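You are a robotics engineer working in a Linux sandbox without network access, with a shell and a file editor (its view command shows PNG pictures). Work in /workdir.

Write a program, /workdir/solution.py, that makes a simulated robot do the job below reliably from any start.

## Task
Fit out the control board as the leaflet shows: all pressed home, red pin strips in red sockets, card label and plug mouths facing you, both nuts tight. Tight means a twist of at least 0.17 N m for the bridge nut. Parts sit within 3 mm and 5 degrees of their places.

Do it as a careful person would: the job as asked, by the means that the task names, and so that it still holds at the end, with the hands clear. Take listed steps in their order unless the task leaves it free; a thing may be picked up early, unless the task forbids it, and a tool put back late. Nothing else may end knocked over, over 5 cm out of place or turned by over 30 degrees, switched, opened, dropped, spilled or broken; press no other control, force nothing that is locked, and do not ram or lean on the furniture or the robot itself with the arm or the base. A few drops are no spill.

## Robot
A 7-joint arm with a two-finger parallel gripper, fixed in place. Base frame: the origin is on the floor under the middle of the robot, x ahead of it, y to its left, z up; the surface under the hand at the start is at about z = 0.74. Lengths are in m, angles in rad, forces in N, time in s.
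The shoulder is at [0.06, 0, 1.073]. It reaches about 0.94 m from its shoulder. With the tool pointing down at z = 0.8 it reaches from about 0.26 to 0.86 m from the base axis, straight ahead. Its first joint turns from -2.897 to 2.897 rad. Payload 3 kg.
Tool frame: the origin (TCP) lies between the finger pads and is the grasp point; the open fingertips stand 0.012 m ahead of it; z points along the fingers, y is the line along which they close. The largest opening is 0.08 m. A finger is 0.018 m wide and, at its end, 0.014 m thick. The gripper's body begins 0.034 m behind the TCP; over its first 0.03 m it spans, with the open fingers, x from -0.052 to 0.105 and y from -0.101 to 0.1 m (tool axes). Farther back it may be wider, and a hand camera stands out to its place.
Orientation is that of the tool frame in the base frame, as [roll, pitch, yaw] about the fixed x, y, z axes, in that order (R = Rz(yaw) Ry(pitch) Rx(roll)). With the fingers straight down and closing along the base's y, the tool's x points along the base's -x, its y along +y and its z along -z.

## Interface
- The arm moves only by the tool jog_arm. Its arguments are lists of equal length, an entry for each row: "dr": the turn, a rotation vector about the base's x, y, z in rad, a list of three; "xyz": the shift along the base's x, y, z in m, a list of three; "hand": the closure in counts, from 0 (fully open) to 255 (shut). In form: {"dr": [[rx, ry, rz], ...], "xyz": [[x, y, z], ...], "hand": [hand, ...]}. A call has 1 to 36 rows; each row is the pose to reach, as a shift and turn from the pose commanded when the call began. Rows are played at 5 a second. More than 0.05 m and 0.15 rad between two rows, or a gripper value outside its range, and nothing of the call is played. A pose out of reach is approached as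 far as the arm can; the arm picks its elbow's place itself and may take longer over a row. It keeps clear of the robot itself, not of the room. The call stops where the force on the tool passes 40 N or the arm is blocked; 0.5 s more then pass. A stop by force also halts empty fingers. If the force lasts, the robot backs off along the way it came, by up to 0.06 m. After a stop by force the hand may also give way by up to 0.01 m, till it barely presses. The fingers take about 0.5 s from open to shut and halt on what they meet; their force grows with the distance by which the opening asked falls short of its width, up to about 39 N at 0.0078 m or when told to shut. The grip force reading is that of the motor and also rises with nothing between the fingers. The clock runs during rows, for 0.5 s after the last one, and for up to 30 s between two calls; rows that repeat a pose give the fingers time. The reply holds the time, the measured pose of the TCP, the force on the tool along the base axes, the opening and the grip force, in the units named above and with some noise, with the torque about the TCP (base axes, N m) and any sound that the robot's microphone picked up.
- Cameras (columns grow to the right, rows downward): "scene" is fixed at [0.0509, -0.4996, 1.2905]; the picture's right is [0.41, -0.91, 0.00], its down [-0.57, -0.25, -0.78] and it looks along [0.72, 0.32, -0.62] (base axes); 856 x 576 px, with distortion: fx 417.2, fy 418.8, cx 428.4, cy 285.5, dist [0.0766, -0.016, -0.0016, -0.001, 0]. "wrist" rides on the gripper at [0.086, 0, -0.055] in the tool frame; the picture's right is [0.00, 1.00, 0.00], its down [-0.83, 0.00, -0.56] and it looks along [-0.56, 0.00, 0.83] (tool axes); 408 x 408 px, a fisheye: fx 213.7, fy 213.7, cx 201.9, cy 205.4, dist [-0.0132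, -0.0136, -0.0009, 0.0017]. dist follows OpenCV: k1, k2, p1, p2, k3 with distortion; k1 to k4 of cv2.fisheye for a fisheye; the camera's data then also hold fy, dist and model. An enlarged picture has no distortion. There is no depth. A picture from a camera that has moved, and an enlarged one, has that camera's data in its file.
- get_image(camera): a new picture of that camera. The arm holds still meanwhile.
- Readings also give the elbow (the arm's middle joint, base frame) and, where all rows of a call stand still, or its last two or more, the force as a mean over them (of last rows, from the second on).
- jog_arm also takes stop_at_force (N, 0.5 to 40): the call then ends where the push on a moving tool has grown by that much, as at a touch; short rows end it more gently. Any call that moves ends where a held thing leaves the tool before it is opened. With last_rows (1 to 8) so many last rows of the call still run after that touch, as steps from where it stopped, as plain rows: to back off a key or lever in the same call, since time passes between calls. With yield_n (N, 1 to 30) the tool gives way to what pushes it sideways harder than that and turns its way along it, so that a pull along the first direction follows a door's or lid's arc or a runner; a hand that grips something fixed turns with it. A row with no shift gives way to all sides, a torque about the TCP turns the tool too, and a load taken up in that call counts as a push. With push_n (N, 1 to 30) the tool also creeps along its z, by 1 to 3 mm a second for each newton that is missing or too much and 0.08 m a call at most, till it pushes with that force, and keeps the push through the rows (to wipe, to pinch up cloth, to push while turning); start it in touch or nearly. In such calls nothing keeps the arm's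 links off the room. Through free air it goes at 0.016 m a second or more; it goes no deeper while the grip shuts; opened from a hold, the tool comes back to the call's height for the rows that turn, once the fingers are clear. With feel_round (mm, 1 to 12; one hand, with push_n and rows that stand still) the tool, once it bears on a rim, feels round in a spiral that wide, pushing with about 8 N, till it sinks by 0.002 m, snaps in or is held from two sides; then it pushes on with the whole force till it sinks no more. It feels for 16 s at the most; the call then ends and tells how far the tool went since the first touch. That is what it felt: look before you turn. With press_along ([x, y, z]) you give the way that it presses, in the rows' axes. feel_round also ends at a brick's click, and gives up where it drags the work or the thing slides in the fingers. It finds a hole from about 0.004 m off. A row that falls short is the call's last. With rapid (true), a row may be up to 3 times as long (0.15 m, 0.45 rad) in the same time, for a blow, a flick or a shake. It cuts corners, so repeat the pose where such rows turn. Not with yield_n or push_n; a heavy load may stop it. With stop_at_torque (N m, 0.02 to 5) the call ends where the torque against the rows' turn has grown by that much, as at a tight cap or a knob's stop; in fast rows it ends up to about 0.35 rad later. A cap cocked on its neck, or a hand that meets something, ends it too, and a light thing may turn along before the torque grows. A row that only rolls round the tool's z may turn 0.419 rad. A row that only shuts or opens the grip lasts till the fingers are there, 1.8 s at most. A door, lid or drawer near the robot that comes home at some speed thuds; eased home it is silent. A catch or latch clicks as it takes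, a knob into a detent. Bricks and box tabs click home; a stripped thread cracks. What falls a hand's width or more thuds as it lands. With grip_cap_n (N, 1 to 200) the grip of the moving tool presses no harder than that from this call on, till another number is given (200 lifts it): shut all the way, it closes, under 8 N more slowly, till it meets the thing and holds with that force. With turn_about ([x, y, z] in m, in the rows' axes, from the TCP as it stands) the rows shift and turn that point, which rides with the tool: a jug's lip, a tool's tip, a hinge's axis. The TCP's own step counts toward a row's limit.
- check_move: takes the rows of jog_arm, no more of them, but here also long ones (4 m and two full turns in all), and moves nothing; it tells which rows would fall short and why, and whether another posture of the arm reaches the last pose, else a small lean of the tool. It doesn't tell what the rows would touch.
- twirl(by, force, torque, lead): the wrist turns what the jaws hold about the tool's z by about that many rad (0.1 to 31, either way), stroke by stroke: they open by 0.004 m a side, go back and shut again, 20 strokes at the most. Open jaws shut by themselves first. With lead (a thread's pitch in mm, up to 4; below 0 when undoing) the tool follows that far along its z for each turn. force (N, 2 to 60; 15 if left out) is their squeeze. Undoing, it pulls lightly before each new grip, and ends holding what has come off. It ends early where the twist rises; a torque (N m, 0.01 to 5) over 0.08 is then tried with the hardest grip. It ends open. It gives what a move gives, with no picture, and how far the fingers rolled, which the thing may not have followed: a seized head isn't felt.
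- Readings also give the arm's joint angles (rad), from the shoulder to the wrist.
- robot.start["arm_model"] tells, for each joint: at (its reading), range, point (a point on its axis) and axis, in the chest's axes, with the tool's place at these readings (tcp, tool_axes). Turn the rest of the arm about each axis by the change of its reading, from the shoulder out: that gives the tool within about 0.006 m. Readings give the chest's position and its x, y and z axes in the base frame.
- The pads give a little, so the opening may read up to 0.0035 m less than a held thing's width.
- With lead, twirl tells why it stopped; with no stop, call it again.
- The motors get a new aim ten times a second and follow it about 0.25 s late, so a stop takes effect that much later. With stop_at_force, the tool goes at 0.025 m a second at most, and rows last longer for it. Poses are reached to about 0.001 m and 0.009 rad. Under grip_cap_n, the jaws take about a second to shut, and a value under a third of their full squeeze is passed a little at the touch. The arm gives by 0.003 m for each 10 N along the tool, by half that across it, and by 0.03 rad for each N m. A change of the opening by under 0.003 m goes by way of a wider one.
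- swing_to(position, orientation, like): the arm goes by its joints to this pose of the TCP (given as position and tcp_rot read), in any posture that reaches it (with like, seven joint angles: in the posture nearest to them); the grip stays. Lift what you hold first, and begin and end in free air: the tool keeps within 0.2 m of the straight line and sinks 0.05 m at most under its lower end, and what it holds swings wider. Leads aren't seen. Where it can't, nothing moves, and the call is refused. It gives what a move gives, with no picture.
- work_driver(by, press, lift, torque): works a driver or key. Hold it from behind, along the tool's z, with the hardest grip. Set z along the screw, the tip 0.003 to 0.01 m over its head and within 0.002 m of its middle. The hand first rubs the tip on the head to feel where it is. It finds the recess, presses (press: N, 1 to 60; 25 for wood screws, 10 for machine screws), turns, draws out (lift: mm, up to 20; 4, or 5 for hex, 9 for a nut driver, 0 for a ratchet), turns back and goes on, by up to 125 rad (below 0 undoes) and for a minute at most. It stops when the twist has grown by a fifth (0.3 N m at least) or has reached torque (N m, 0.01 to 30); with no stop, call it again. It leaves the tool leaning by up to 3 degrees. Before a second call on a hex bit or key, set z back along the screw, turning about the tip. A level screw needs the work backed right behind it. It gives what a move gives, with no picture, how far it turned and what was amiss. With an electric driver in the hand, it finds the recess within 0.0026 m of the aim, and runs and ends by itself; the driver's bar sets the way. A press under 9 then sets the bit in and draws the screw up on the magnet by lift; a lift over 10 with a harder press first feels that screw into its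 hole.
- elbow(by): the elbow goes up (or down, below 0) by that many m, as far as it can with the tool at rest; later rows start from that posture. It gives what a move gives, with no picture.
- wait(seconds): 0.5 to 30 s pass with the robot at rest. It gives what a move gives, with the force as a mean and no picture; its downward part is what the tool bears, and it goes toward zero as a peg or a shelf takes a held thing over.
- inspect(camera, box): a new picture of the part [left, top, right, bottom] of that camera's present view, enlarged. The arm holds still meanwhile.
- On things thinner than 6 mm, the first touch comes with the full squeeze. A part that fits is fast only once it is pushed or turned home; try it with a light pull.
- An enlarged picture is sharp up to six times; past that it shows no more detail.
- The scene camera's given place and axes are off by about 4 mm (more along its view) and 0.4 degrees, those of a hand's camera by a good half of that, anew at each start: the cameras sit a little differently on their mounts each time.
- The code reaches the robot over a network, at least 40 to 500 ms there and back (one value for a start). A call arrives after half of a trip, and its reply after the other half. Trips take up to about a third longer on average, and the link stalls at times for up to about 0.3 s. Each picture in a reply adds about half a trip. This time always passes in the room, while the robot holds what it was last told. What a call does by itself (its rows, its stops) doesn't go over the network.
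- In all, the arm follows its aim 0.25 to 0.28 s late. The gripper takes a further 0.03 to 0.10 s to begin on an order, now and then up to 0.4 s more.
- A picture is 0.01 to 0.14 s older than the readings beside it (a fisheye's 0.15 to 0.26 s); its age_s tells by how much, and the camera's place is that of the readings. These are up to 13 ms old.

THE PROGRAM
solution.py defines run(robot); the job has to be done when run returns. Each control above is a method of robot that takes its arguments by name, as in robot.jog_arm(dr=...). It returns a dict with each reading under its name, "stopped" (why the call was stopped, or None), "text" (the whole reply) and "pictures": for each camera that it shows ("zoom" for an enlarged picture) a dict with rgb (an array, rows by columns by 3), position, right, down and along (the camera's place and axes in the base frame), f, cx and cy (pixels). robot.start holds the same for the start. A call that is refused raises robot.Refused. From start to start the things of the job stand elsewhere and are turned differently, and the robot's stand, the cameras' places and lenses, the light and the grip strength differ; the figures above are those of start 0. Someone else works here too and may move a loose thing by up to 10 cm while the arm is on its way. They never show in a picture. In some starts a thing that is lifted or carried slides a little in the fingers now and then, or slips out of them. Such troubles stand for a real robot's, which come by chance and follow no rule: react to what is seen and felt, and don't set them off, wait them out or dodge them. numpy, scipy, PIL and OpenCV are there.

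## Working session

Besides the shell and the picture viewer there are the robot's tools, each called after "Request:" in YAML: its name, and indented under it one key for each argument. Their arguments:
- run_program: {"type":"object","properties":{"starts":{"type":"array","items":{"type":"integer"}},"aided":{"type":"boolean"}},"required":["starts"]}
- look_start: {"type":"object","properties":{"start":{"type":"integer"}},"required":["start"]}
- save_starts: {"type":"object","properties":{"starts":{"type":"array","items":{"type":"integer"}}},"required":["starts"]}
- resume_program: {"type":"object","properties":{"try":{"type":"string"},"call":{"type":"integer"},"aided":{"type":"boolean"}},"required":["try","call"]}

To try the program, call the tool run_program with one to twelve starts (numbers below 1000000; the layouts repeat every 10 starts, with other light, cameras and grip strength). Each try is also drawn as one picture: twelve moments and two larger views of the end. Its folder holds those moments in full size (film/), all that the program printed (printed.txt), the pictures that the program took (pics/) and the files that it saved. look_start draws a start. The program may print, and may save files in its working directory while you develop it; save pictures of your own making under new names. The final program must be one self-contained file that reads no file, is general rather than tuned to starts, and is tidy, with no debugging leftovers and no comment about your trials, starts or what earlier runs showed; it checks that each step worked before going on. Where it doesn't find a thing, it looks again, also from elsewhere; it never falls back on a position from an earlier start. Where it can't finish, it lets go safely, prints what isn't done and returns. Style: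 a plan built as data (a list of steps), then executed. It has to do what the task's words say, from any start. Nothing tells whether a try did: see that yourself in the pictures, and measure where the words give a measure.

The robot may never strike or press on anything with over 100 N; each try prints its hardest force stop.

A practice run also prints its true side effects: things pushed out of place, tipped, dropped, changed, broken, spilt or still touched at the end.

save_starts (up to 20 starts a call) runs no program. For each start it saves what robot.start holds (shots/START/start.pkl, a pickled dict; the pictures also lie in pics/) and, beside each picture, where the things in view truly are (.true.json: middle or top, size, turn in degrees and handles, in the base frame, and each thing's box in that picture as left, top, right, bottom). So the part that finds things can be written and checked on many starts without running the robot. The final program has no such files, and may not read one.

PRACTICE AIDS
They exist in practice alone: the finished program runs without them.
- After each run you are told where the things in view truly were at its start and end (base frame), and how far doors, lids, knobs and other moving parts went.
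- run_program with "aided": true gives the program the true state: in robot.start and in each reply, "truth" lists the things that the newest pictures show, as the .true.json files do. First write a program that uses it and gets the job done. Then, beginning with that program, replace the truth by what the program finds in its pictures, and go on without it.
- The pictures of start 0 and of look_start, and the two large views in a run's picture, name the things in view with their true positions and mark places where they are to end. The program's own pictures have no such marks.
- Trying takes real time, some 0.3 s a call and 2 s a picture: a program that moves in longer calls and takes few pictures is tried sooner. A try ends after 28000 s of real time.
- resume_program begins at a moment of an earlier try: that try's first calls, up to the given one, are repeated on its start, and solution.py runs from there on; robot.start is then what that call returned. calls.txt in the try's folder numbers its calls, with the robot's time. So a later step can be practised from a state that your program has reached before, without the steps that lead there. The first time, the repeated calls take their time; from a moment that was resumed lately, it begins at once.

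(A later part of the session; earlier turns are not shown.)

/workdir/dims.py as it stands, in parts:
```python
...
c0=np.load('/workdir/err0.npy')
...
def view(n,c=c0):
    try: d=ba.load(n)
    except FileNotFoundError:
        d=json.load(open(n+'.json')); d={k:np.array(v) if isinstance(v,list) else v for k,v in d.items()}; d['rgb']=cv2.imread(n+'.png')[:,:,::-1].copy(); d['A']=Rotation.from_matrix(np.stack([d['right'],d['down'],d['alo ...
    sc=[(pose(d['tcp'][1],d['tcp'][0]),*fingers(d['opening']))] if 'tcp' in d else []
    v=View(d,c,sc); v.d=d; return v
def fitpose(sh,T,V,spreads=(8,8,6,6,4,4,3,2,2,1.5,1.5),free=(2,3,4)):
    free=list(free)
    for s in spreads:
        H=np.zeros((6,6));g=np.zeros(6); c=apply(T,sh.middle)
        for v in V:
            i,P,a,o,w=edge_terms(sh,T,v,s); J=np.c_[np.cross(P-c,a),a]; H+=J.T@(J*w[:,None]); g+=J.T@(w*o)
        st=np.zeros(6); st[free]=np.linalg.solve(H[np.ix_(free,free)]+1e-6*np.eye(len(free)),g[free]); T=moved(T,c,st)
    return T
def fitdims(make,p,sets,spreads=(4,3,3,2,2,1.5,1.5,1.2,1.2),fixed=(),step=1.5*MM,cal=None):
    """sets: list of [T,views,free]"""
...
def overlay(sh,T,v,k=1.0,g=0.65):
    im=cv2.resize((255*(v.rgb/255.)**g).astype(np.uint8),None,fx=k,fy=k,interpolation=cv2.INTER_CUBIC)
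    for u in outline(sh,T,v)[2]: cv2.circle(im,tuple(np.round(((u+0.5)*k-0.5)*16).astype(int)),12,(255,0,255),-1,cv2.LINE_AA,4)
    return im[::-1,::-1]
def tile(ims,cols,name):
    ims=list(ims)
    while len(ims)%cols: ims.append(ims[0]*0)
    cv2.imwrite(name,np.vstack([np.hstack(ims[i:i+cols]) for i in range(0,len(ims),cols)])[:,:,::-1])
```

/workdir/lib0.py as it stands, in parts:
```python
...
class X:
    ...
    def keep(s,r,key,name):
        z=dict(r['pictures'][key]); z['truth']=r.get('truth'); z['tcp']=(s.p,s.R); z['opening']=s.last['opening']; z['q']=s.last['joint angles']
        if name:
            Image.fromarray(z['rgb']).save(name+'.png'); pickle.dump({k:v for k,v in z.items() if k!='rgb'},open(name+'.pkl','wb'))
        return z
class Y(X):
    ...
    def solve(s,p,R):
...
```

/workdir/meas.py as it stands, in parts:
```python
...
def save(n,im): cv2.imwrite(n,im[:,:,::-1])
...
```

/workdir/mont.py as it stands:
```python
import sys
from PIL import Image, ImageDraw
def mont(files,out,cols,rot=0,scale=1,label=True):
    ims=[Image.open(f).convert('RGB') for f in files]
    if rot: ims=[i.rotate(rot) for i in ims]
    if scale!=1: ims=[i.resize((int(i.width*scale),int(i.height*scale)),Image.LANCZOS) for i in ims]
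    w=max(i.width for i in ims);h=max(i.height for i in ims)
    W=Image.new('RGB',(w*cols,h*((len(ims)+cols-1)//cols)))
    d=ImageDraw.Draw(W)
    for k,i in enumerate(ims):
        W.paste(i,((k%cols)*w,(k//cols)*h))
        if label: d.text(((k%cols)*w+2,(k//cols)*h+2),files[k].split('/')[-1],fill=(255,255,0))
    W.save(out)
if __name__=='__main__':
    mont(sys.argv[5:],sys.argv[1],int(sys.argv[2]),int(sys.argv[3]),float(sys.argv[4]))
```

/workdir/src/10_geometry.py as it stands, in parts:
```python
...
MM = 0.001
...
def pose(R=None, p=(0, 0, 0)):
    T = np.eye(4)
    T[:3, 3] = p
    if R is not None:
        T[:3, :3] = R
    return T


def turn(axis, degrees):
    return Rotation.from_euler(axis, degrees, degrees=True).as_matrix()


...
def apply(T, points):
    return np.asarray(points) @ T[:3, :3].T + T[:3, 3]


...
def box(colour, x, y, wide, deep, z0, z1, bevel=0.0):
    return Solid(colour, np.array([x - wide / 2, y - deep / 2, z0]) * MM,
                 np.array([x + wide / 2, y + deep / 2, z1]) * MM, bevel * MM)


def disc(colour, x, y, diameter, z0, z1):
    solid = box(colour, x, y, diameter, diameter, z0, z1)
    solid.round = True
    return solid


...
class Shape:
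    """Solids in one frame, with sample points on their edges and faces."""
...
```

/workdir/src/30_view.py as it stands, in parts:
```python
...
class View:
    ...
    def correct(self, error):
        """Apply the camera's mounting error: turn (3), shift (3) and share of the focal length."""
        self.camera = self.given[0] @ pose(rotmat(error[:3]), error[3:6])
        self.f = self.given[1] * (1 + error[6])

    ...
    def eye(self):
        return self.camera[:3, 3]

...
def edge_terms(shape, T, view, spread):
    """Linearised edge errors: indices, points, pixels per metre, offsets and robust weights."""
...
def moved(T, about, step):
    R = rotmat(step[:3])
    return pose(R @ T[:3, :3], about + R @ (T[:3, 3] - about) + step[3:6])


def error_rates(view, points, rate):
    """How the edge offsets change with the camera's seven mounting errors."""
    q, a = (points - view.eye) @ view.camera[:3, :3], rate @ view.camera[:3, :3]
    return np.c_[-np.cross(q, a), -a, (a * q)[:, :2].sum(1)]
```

View /tmp/a.png

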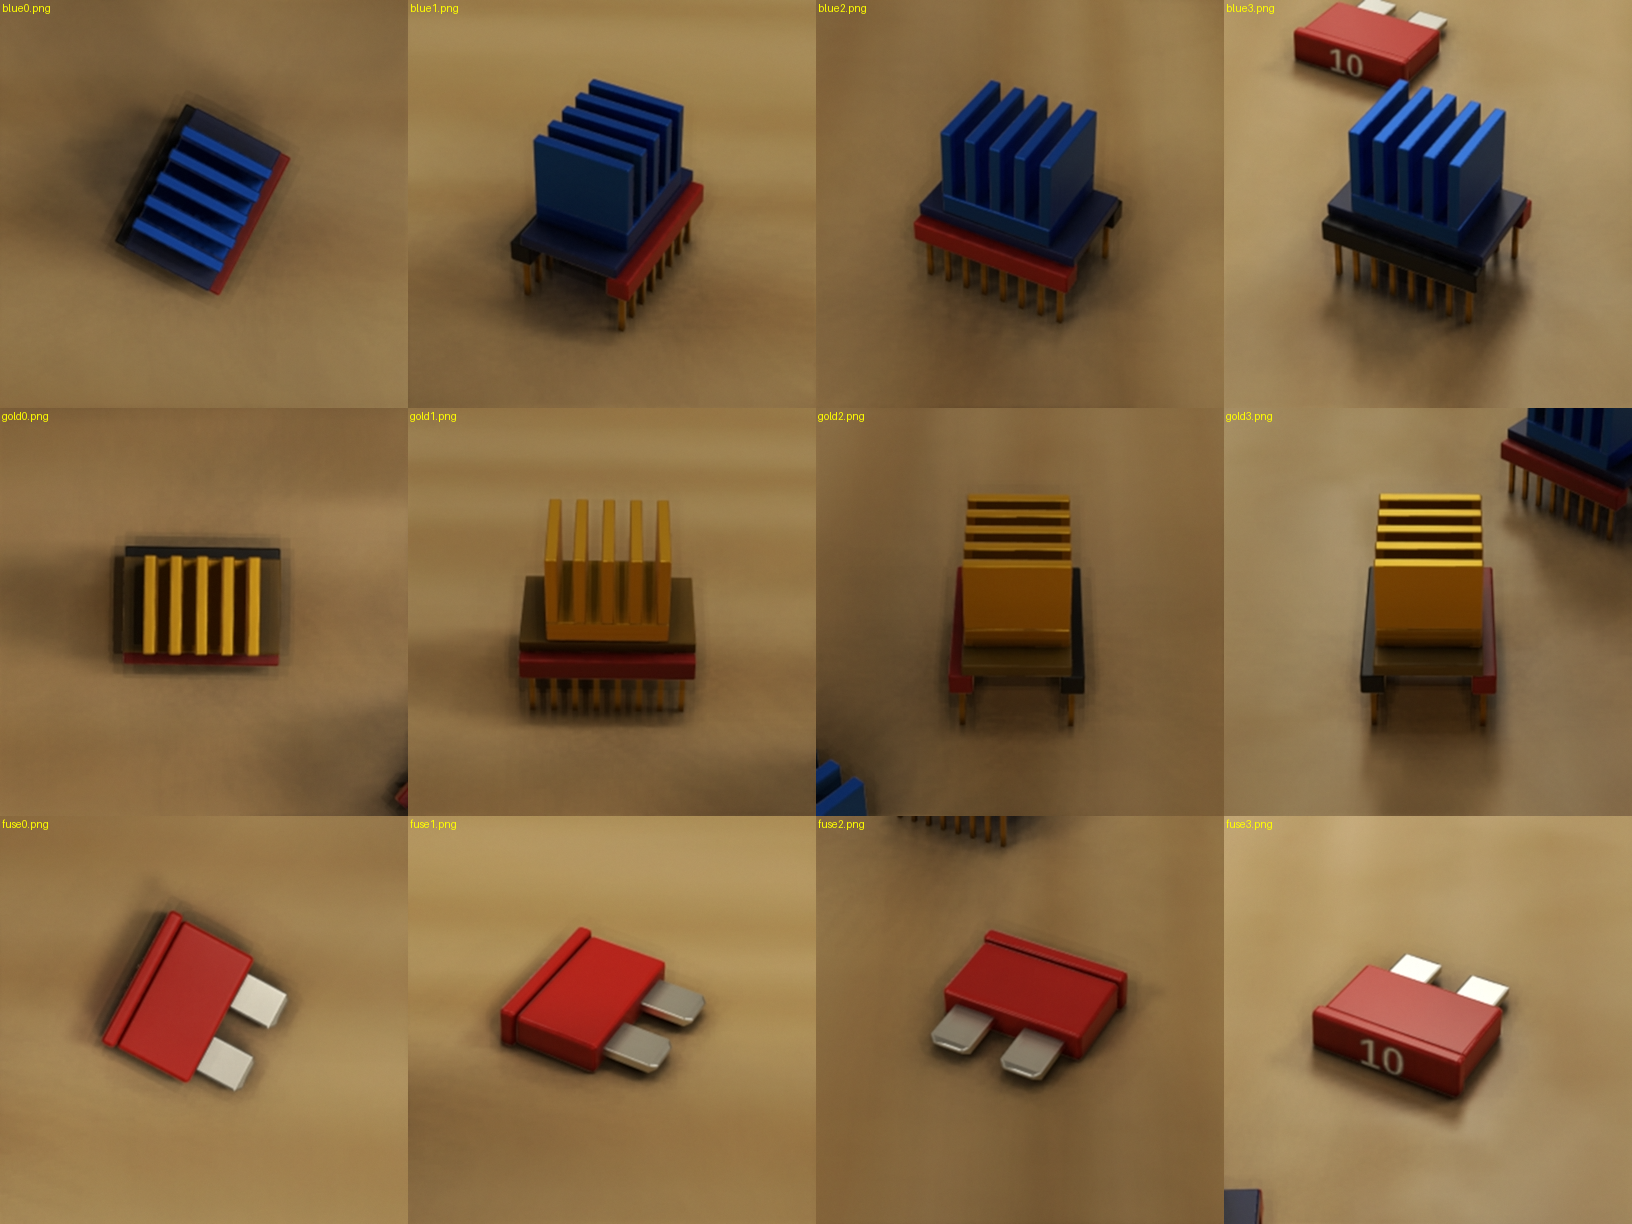

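```bash
cd /workdir && i=0; for n in blue0 blue1 blue2 blue3 gold0 gold1 gold2 gold3 fuse0 fuse1 fuse2 fuse3; do f=$(ls runs/004_start0/pics/*zoom.json | sed -n "$((i+1))p"); cp $f runs/004_start0/$n.json; i=$((i+1)); done; cat runs/004_start0/blue0.json; python3 mont.py /tmp/a.png 4 180 0.9 runs/005_start0/plug?.png runs/005_start0/relay?.png runs/005_start0/radio?.png; python3 mont.py /tmp/b.png 4 180 0.9 runs/006_start0/card?.png runs/006_start0/usb?.png runs/006_start0/nut?.png
```

```text
{"position": [0.471, 0.0195, 0.9207], "right": [0.0041, 1.0, 0.0001], "down": [1.0, -0.0041, 0.0056], "along": [0.0056, 0.0001, -1.0], "f": 1301.2, "cx": 205.0, "cy": 202.6, "age_s": 0.199}
```

View /tmp/a.png

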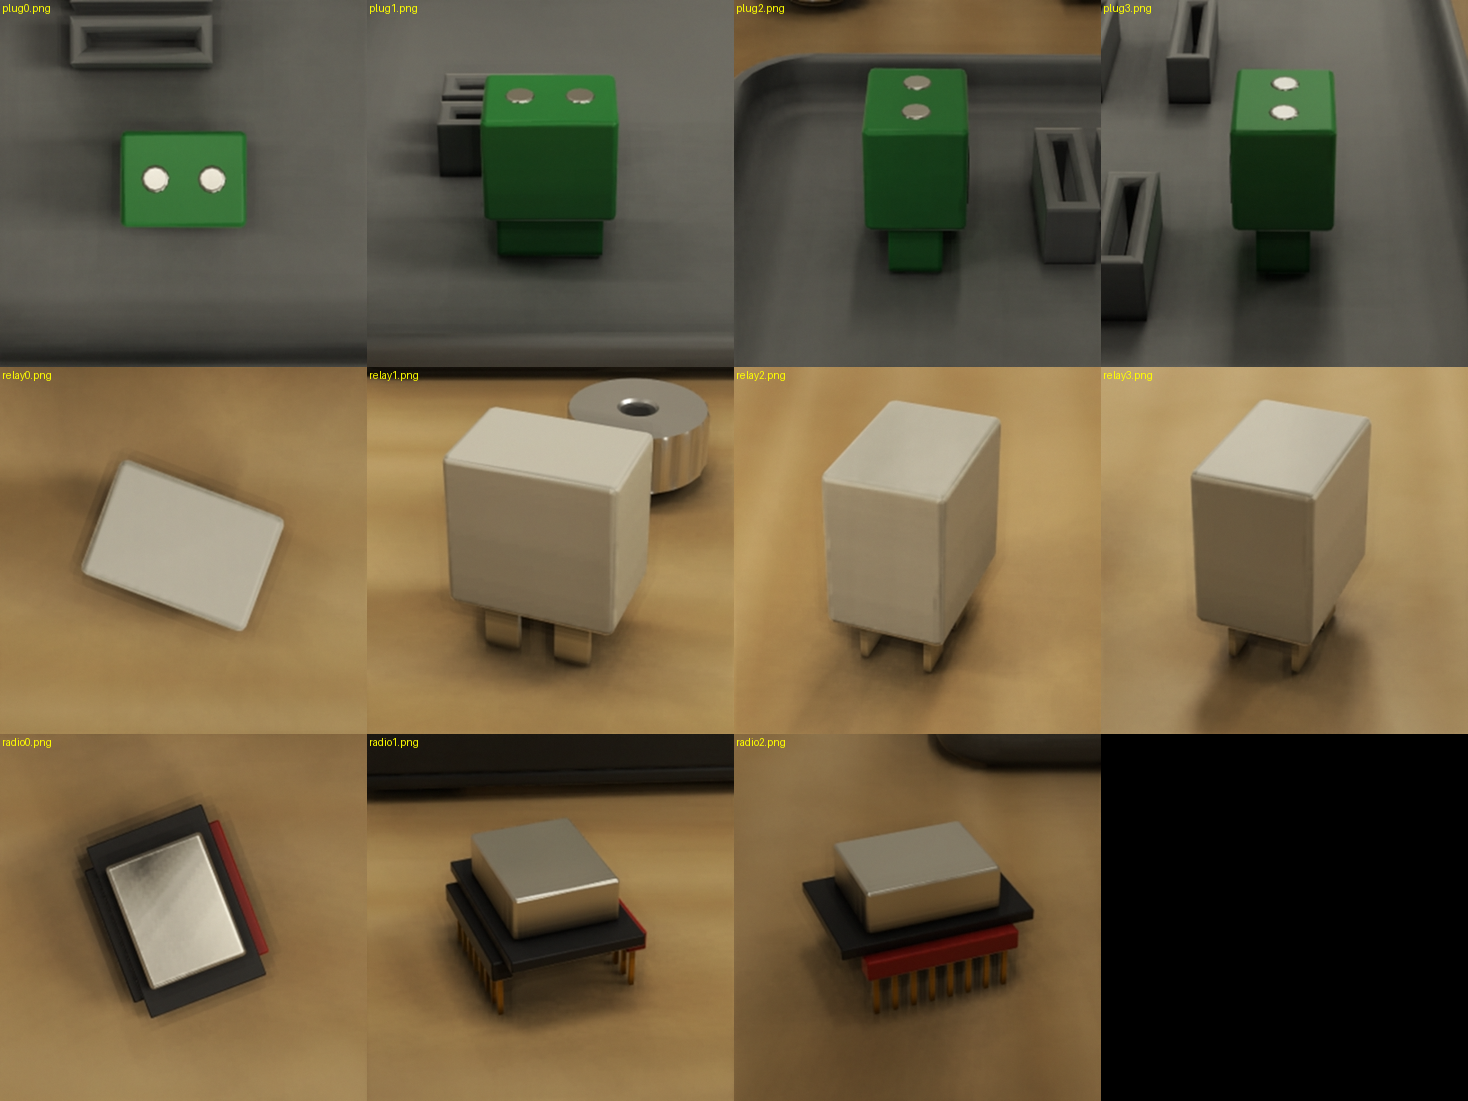

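View /tmp/b.png

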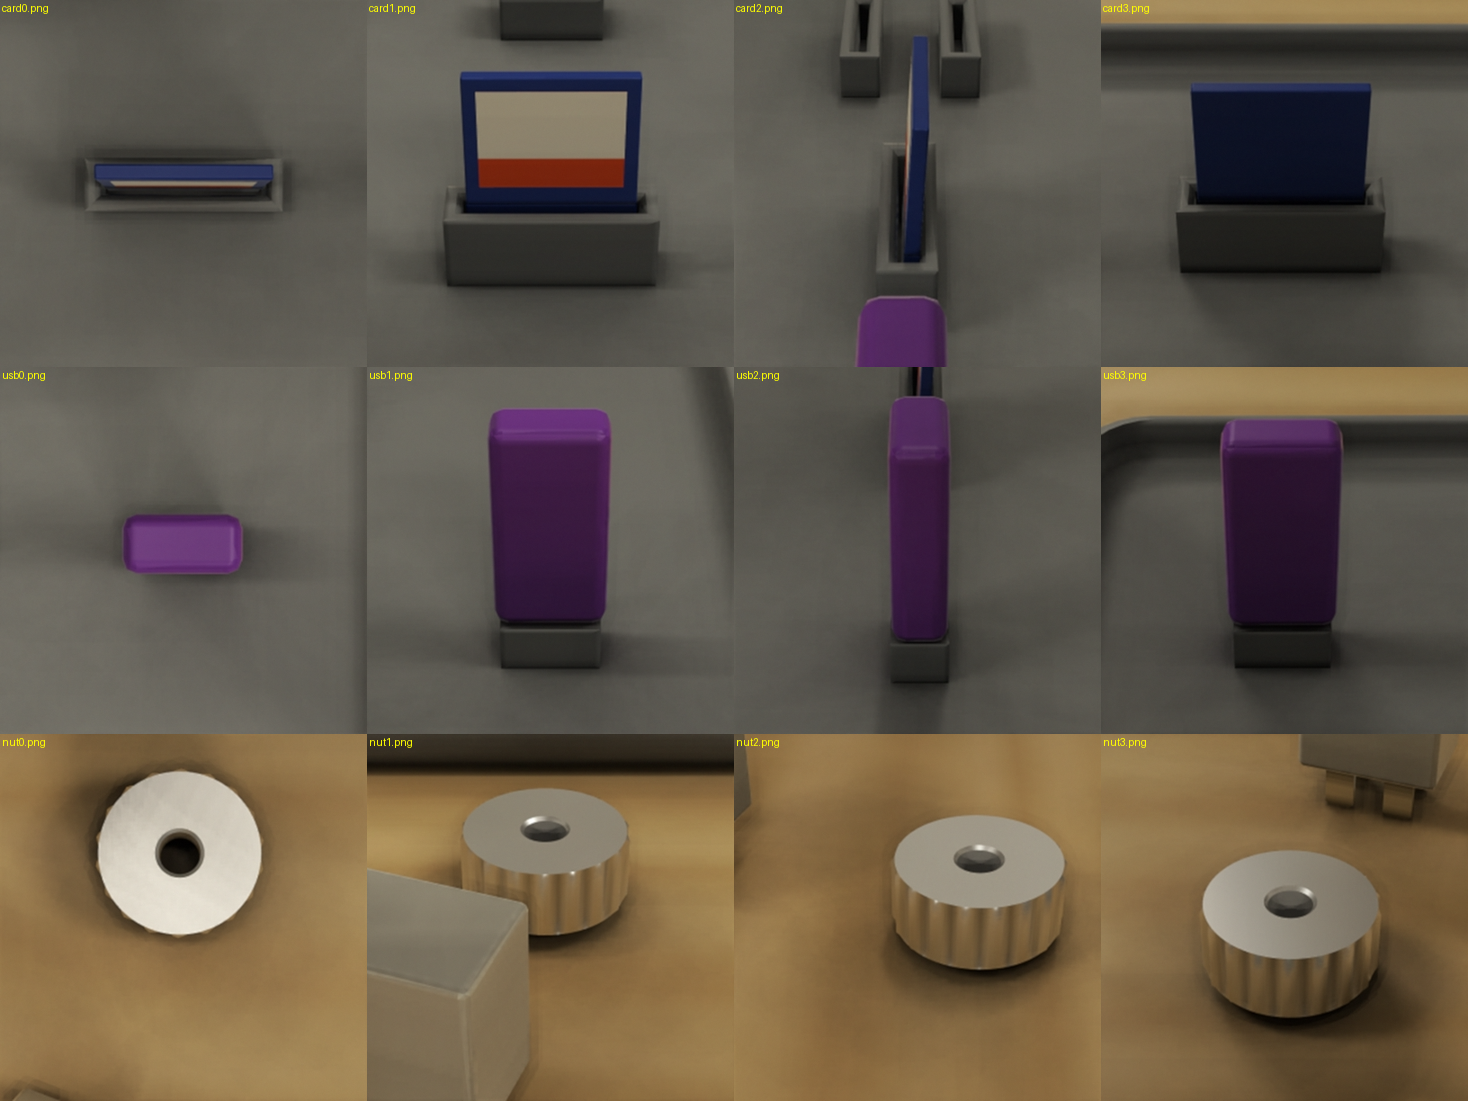

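```bash
cd /workdir && cat > /tmp/f1.py <<'EOF'
import sys; sys.path.insert(0,'/workdir')
exec(open('/workdir/dims.py').read())
def driver(L,sw,row,zp,zs,zb,pw,hl,hd,zh,top,fin,pin,pl):
    S=[box('red',0,row,L,sw,zp,zs),box('black',0,-row,L,sw,zp,zs),box('pcb',0,0,pl,pw,zs,zb),box('blue',0,0,hl,hd,zb,zh)]
    S+=[box('blue',(hl-fin)/4*k,0,fin,hd,zh,top) for k in range(-2,3)]
    S+=[box('gold',2.54*(k-3.5),s*row,pin,pin,0,zp) for k in range(8) for s in(-1,1)]
    return S
p=dict(L=20.3,sw=2.6,row=6.35,zp=6,zs=8.5,zb=10.1,pw=13,hl=14,hd=12,zh=12,top=22,fin=1.4,pin=0.7,pl=20.3)
Vb=[view(f'runs/004_start0/blue{k}') for k in range(4)]; Vg=[view(f'runs/004_start0/gold{k}') for k in range(4)]
sh=Shape(driver(**p))
Tb=fitpose(sh,pose(turn('z',152),(0.473,0.019,0.74)),Vb); Tg=fitpose(sh,pose(turn('z',89),(0.433,0.237,0.74)),Vg)
sets=[[Tb,Vb,(2,3,4)],[Tg,Vg,(2,3,4)]]
p,sh=fitdims(driver,p,sets,spreads=(3,2,2,2,1.5,1.5,1.2,1.2),fixed=('pin',))
ims=[overlay(sh,sets[0][0],v) for v in Vb]+[overlay(sh,sets[1][0],v) for v in Vg]
def fuse(L,W,zb,zf,top,FL,FW,bx,bw,bt):
    return [box('red',0,0,L,W,zb,zf,0.4),box('red',0,0,FL,FW,zf,top,0.3)]+[box('silver',s*bx,0,bw,bt,0,zb) for s in(-1,1)]
p=dict(L=18,W=4,zb=6.5,zf=17.2,top=18.8,FL=19,FW=5,bx=4.6,bw=5.2,bt=1)
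Vf=[view(f'runs/004_start0/fuse{k}') for k in range(4)]
sh=Shape(fuse(**p))
best=None
for yaw in (152,-28):
  R=turn('z',yaw)@turn('x',90); T=pose(R,np.array([0.48,-0.031,0.7424])-R@sh.middle)
  T=fitpose(sh,T,Vf,spreads=(12,12,10,8,8,6,6,4,4,3,2)); T=fitpose(sh,T,Vf,spreads=(3,3,2,2,1.5),free=range(6))
  sc=sum(edge_terms(sh,T,v,1.5)[4].sum() for v in Vf)
  if best is None or sc>best[0]: best=(sc,T)
sets=[[best[1],Vf,range(6)]]
p,sh=fitdims(fuse,p,sets,spreads=(3,2,2,2,1.5,1.5,1.2,1.2))
ims+=[overlay(sh,sets[0][0],v) for v in Vf]
tile(ims,4,'/tmp/a.png')
EOF
python3 /tmp/f1.py
```

```text
{'L': 20.26, 'sw': 2.64, 'row': 6.38, 'zp': 7.02, 'zs': 9.48, 'zb': 10.01, 'pw': 12.67, 'hl': 13.9, 'hd': 11.96, 'zh': 11.5, 'top': 22.73, 'fin': 1.34, 'pin': 0.7, 'pl': 20.53}
[0.4729 0.0194 0.74  ] [  0.    0.  152.6]
[0.4329 0.2372 0.74  ] [ 0.    0.   89.41]
{'L': 18.15, 'W': 4.49, 'zb': 6.17, 'zf': 16.54, 'top': 18.43, 'FL': 19.02, 'FW': 5.35, 'bx': 4.61, 'bw': 5.0, 'bt': 1.02}
[ 0.4762 -0.0383  0.7424] [ 8.7330e+01 -4.0000e-02  1.5186e+02]
```

View /tmp/a.png

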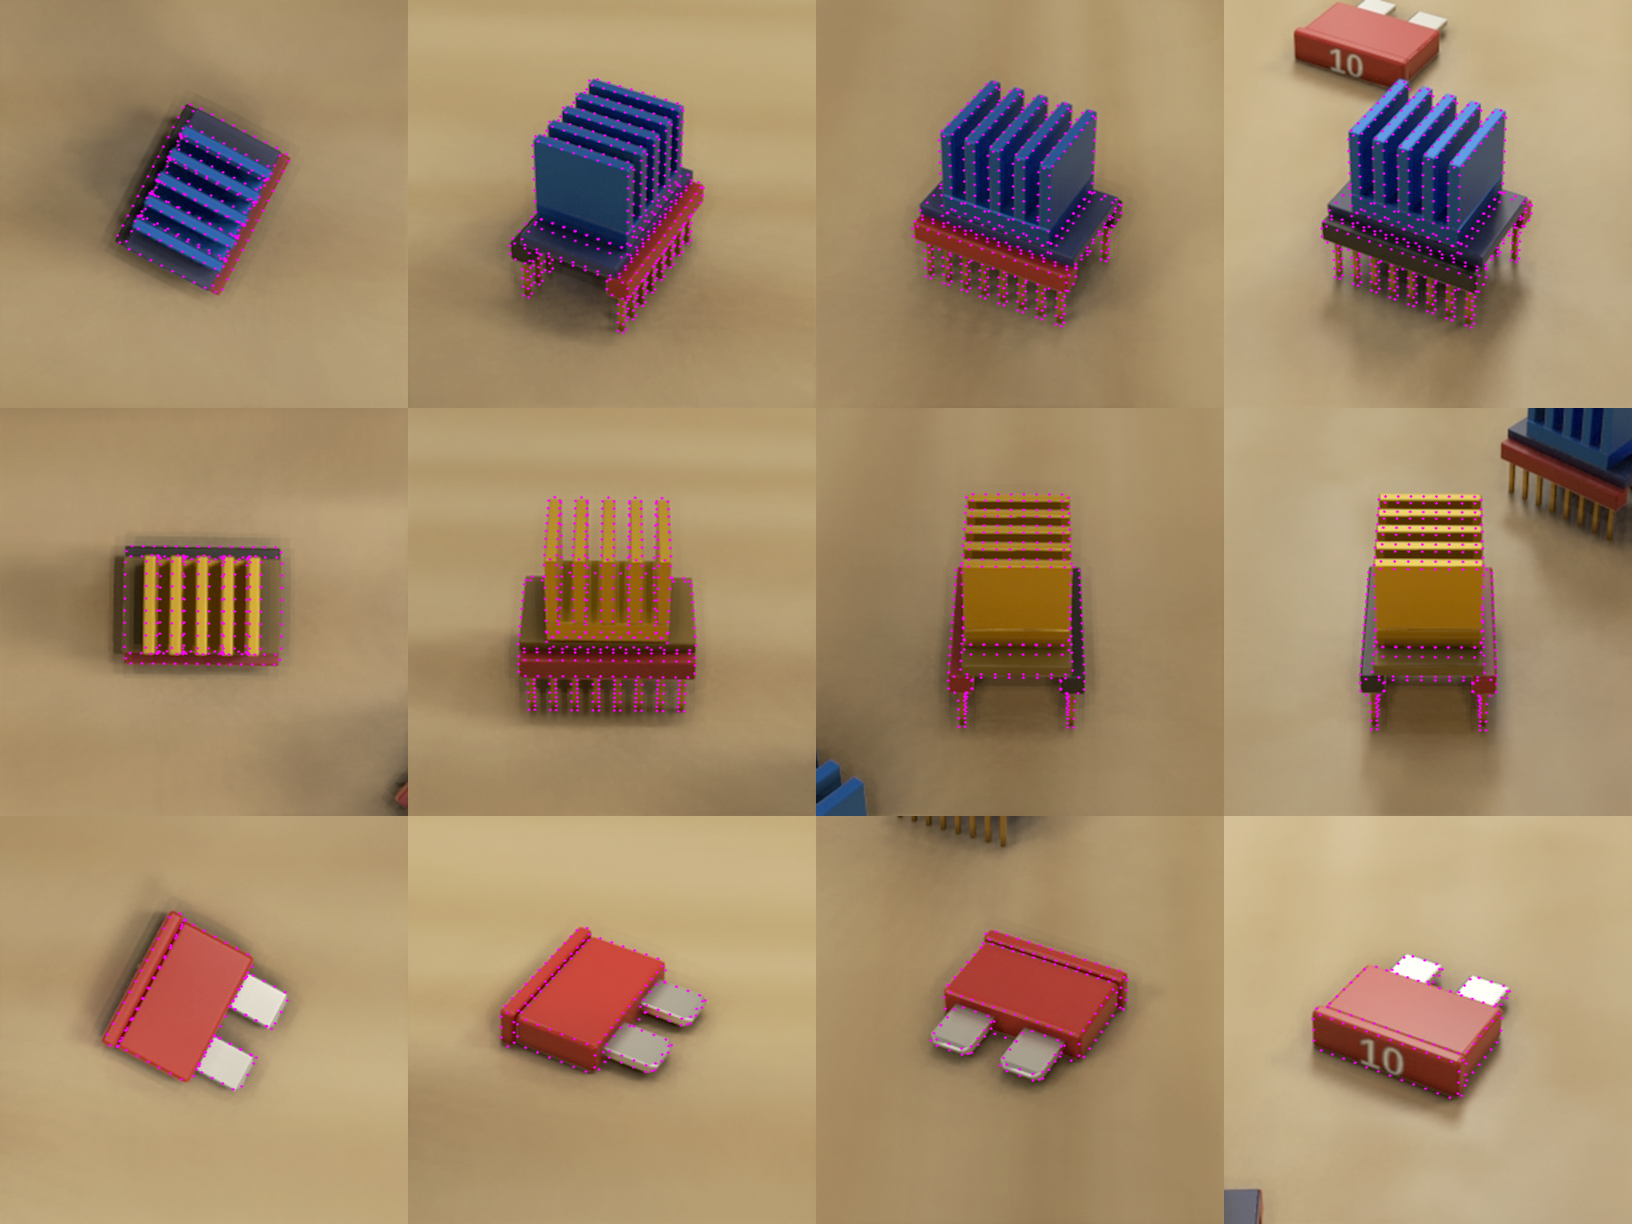

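```bash
cd /workdir && cat >> dims.py <<'EOF'
def fitall(models,cal,spreads,step=1.5*MM,docal=True):
    """models: list of dict(make,p,sets,fixed,step); Schur-eliminates all but the camera error"""
    for s in spreads:
        Hc=np.diag([1e-3]*7); gc=np.zeros(7); keep=[]
        for M in models:
            make,p,sets=M['make'],M['p'],M['sets']; names=[k for k in p if k not in M.get('fixed',())]
            sh=Shape(make(**p),M.get('step',step)); D=[]
            u=(sh.edge-sh.lo[sh.edge_solid])/(sh.hi-sh.lo+1e-12)[sh.edge_solid]
            rnd=np.array([x.round for x in sh.solids])[sh.edge_solid,None]
            u=np.where(rnd,u,np.where(u<0.12,0,np.where(u>0.88,1,u)))
            for k in names:
                S=make(**{**p,k:p[k]+1}); dl=np.array([x.lo for x in S])-sh.lo; dh=np.array([x.hi for x in S])-sh.hi
                D.append(dl[sh.edge_solid]*(1-u)+dh[sh.edge_solid]*u)
            D=np.array(D).reshape(-1,len(sh.edge),3); n=len(names); N=n+6*len(sets)+7; H=np.eye(N)*1e-6; H[:n,:n]+=np.eye(n)*20; g=np.zeros(N); r2=ws=0
            for m,(T,V,free) in enumerate(sets):
                c=apply(T,sh.middle)
                for v in V:
                    i,P,a,o,w=edge_terms(sh,T,v,s*M.get('k',1)); J=np.zeros((len(i),N)); J[:,:n]=np.einsum('kij,ij->ik',D[:,i],a@T[:3,:3])
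                    J[:,n+6*m+np.array(free)]=np.c_[np.cross(P-c,a),a][:,list(free)]
                    J[:,-7:]=error_rates(v,P,a)
                    H+=J.T@(J*w[:,None]); g+=J.T@(w*o); r2+=w@o**2; ws+=w.sum()
            A=np.linalg.solve(H[:-7,:-7],np.c_[H[:-7,-7:],g[:-7]]); Hc+=H[-7:,-7:]-H[-7:,:-7]@A[:,:7]; gc+=g[-7:]-H[-7:,:-7]@A[:,7]
            keep.append((names,A,sh)); M['rms']=np.sqrt(r2/ws)
        dc=np.linalg.solve(Hc,gc)*docal; cal+=dc
        for M,(names,A,sh) in zip(models,keep):
            st=A[:,7]-A[:,:7]@dc; n=len(names)
            for k,d in zip(names,st): M['p'][k]+=d
            for m,S in enumerate(M['sets']):
                S[0]=moved(S[0],apply(S[0],sh.middle),st[n+6*m:n+6*m+6]); [v.correct(cal) for v in S[1]]
    for M in models:
        M['shape']=Shape(M['make'](**M['p']),M.get('step',step))
        print(M['make'].__name__,round(M['rms'],2),{k:round(float(v),2) for k,v in M['p'].items()})
        for T,_,_ in M['sets']: print('  ',np.round(T[:3,3],4),np.round(Rotation.from_matrix(T[:3,:3]).as_euler('xyz',degrees=True),2))
    print('cal',np.round(cal*1000,2))
EOF
cat > fitparts.py <<'EOF'
import sys; sys.path.insert(0,'/workdir')
exec(open('/workdir/dims.py').read())
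def driver(L,sw,row,zp,zs,zb,pw,hl,hd,zh,top,fin,pin,pl):
    S=[box('red',0,row,L,sw,zp,zs),box('black',0,-row,L,sw,zp,zs),box('pcb',0,0,pl,pw,zs,zb),box('blue',0,0,hl,hd,zb,zh)]
    S+=[box('blue',(hl-fin)/4*k,0,fin,hd,zh,top) for k in range(-2,3)]
    S+=[box('gold',2.54*(k-3.5),s*row,pin,pin,0,zp) for k in range(8) for s in(-1,1)]
    return S
def fuse(L,W,zb,zf,top,FL,FW,bx,bw,bt):
    return [box('red',0,0,L,W,zb,zf,0.4),box('red',0,0,FL,FW,zf,top,0.3)]+[box('silver',s*bx,0,bw,bt,0,zb) for s in(-1,1)]
def plug(L,W,zt,top,tl,tw,ty,sx,sd,sh,sy):
    return [box('green',0,0,L,W,zt,top,0.8),box('green',0,ty,tl,tw,0,zt,0.5)]+[disc('silver',s*sx,sy,sd,top,top+sh) for s in(-1,1)]
def relay(L,W,zt,top,bx,by,bw,bt):
    return [box('white',0,0,L,W,zt,top,0.8)]+[box('silver',s*bx,t*by,bw,bt,0,zt) for s in(-1,1) for t in(-1,1)]
def radio(L,sw,row,zp,zs,zb,pl,pw,cl,cw,top,pin,cx):
    S=[box('red',0,row,L,sw,zp,zs),box('black',0,-row,L,sw,zp,zs),box('black',0,0,pl,pw,zs,zb),box('silver',cx,0,cl,cw,zb,top,0.4)]
    return S+[box('gold',2.54*(k-3.5),s*row,pin,pin,0,zp) for k in range(8) for s in(-1,1)]
def card(L,W,top,lw,l0,l1,l2):
    return [box('blue',0,0,L,W,12,top,0.3),box('white',0,-W/2,lw,0.05,l1,l2),box('red',0,-W/2,lw,0.05,l0,l1)]
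def holder(L,W,top,l,w):
    return [box('grey',0,0,L,W,0,top,0.2),box('grey',0,0,l,w,top,top)]
def usb(L,W,z0,top):
    return [box('purple',0,0,L,W,z0,top,1.6)]
def nut(D,top,d):
    return [disc('silver',0,0,D,0,top),disc('black',0,0,d,top,top)]
def board(pl,pw,zp,ol,ow,zo,dy,dl,dw,dz,cy,cl,cw,cz,fl,fw,fz,gl,gw,gz,ry,rr,rl,rw,rz,wl,ww,wz,ul,uw,uz,kl,kw,kz,chip,chz,pd,pz,sd,sz,py,pwid,pdeep,padl,padw):
    S=[box('green',0,0,pl,pw,2,zp)]
    t=2.6
    S+=[box('black',0,s*(ow-t)/2,ol,t,0,zo) for s in(-1,1)]+[box('black',s*(ol-t)/2,0,t,ow,0,zo) for s in(-1,1)]
    for x in range(-75,76,30):
        S+=[box('red',x,dy+6.35,dl,dw,zp,dz),box('black',x,dy-6.35,dl,dw,zp,dz),box('white',x,cy,cl,cw,zp,cz),box('blue',x,py,pwid,pdeep,zp,zp)]
    for x in(-90,-56,-22):
        S+=[box('black',x,-4,fl,fw,zp,fz),box('red',x,-4,padl,padw,zp,zp),box('green',x,-46,gl,gw,zp,gz)]
    S+=[box('black',16,ry+s*rr,rl,rw,zp,rz) for s in(-1,1)]+[box('black',55,-42+s*9,wl,ww,zp,wz) for s in(-1,1)]
    S+=[box('grey',94,-46,ul,uw,zp,uz),box('grey',88,-2,kl,kw,zp,kz),box('black',30,-2,chip,chip,zp,chz)]
    for s in(-1,1): S+=[disc('gold',s*106,40,pd,zp,pz),disc('gold',s*106,40,sd,pz,sz)]
    return S
def VV(run,n): return [view(f[:-4]) for f in sorted(glob.glob(f'runs/{run}_start0/{n}[0-9]*.png'))]
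F=(2,3,4); G=(2,3,4,5)
def M(make,p,sets,**k):
    sh=Shape(make(**p),k.get('step',1.5*MM))
    for S in sets: S[0]=fitpose(sh,S[0],S[1],free=S[2],spreads=k.get('first',(8,8,6,6,4,4,3,2,2)))
    return dict(make=make,p=p,sets=sets,**k)
P=lambda x,y,z,yaw:pose(turn('z',yaw),(x,y,z))
if __name__=='__main__':
  models=[
  M(driver,dict(L=20.3,sw=2.6,row=6.35,zp=6.3,zs=8.8,zb=10.4,pw=12.7,hl=14,hd=12,zh=12.4,top=22.2,fin=1.35,pin=0.7,pl=20.3),[[P(.4729,.0194,.7406,152.6),VV('004','blue'),G],[P(.4329,.2372,.7406,89.4),VV('004','gold'),G]],fixed=('pin',),first=(2,2)),
  M(fuse,dict(L=18.15,W=4.5,zb=6.2,zf=16.5,top=18.4,FL=19,FW=5.35,bx=4.6,bw=5,bt=1),[[pose(turn('z',151.86)@turn('x',87.3),(.4762,-.0383,.7424)),VV('004','fuse'),range(6)]],first=(2,2)),
  M(plug,dict(L=16.5,W=12.5,zt=7.5,top=22.3,tl=13.5,tw=6.8,ty=0,sx=3.7,sd=3.4,sh=0.4,sy=0),[[P(.556,-.205,.7445,89),VV('005','plug'),G]]),
  M(relay,dict(L=22.5,W=16,zt=7,top=30,bx=4.6,by=4.5,bw=5,bt=1),[[P(.441,-.206,.7405,69),VV('005','relay'),G]]),
  M(radio,dict(L=20.3,sw=2.6,row=9,zp=6.3,zs=8.8,zb=10.4,pl=26,pw=18,cl=18,cw=13,top=16,pin=0.7,cx=0),[[P(.523,.099,.7405,-159),VV('005','radio'),G]],fixed=('pin',)),
  M(nut,dict(D=22,top=9.5,d=6.5),[[P(.4785,-.222,.7405,0),VV('006','nut'),(3,4)]],first=(20,20,15,15,10,8,6,4,3,2)),
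  M(board,dict(pl=230,pw=135,zp=13,ol=250,ow=156,zo=16.3,dy=40,dl=22.15,dw=4.7,dz=21.5,cy=63,cl=12.9,cw=5.3,cz=20.2,fl=18,fw=4.6,fz=21.9,gl=17.75,gw=10.85,gz=21.85,ry=-44,rr=4.5,rl=18.5,rw=4.6,rz=21.8,wl=22,ww=4.7,wz=21.4,ul=12.1,uw=6.2,uz=20.2,kl=27.8,kw=5.85,kz=24.8,chip=19.7,chz=14.3,pd=10.7,pz=43.5,sd=4.7,sz=60,py=56,pwid=18.3,pdeep=4.5,padl=26.4,padw=9.4),[[P(.6554,.0121,.74,-86.27),VV('007','B'),F]],step=2.5*MM,first=(2,2),k=0.8)]
  cal=c0.copy()
  fitall(models,cal,(3,2.5,2,2,2,1.5,1.5,1.5,1.5,1.2,1.2,1.2))
  np.save('err0b.npy',cal)
  tile([overlay(m['shape'],m['sets'][0][0],v,0.9) for m in (models[0],models[2],models[3],models[5],models[4]) for v in m['sets'][0][1]],4,'/tmp/a.png')
EOF
time python3 fitparts.py
```

```text
driver 0.72 {'L': 20.24, 'sw': 2.64, 'row': 6.35, 'zp': 6.12, 'zs': 8.88, 'zb': 10.39, 'pw': 12.41, 'hl': 13.95, 'hd': 11.89, 'zh': 12.83, 'top': 21.88, 'fin': 1.37, 'pin': 0.7, 'pl': 20.32}
   [0.4729 0.0194 0.741 ] [  0.     0.   152.59]
   [0.433  0.2372 0.741 ] [ 0.    0.   89.33]
fuse 0.66 {'L': 18.18, 'W': 4.49, 'zb': 6.16, 'zf': 16.53, 'top': 18.37, 'FL': 19.08, 'FW': 5.45, 'bx': 4.61, 'bw': 4.98, 'bt': 1.03}
   [ 0.4762 -0.0383  0.7425] [ 8.7260e+01 -5.0000e-02  1.5181e+02]
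plug 0.84 {'L': 16.6, 'W': 12.98, 'zt': 8.04, 'top': 23.08, 'tl': 13.99, 'tw': 7.02, 'ty': 0.02, 'sx': 3.81, 'sd': 3.34, 'sh': 0.33, 'sy': 0.07}
   [ 0.5561 -0.2045  0.7442] [ 0.    0.   89.33]
relay 0.96 {'L': 23.03, 'W': 16.03, 'zt': 7.44, 'top': 28.84, 'bx': 5.01, 'by': 4.47, 'bw': 5.09, 'bt': 0.86}
   [ 0.4407 -0.2061  0.7416] [ 0.    0.   69.74]
radio 0.76 {'L': 20.19, 'sw': 2.97, 'row': 8.91, 'zp': 6.01, 'zs': 8.88, 'zb': 10.3, 'pl': 26.05, 'pw': 17.96, 'cl': 17.96, 'cw': 13.97, 'top': 16.31, 'pin': 0.7, 'cx': 0.01}
   [0.523  0.0999 0.7405] [   0.      0.   -159.56]
nut 1.23 {'D': 21.46, 'top': 9.24, 'd': 6.5}
   [ 0.4837 -0.2201  0.7405] [0. 0. 0.]
board 0.42 {'pl': 230.15, 'pw': 135.15, 'zp': 13.13, 'ol': 249.51, 'ow': 155.62, 'zo': 16.82, 'dy': 40.04, 'dl': 22.15, 'dw': 4.72, 'dz': 21.75, 'cy': 63.14, 'cl': 12.98, 'cw': 5.08, 'cz': 20.52, 'fl': 18.06, 'fw': 4.63, 'fz': 22.02, 'gl': 17.77, 'gw': 10.82, 'gz': 21.99, 'ry': -43.6, 'rr': 4.48, 'rl': 18.5, 'rw': 3.92, 'rz': 22.12, 'wl': 22.04, 'ww': 4.76, 'wz': 21.63, 'ul': 12.16, 'uw': 6.11, 'uz': 20.5, 'kl': 27.81, 'kw': 5.8, 'kz': 24.91, 'chip': 19.65, 'chz': 14.47, 'pd': 10.7, 'pz': 43.95, 'sd': 4.52, 'sz': 60.09, 'py': 56.06, 'pwid': 18.36, 'pdeep': 4.56, 'padl': 26.44, 'padw': 9.4}
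   [0.6554 0.0121 0.74  ] [  0.     0.   -86.32]
cal [ 2.41 -0.26  0.09  0.04  0.57  0.86  1.04]
real	0m13.710s
user	0m18.692s
sys	0m0.268s
```

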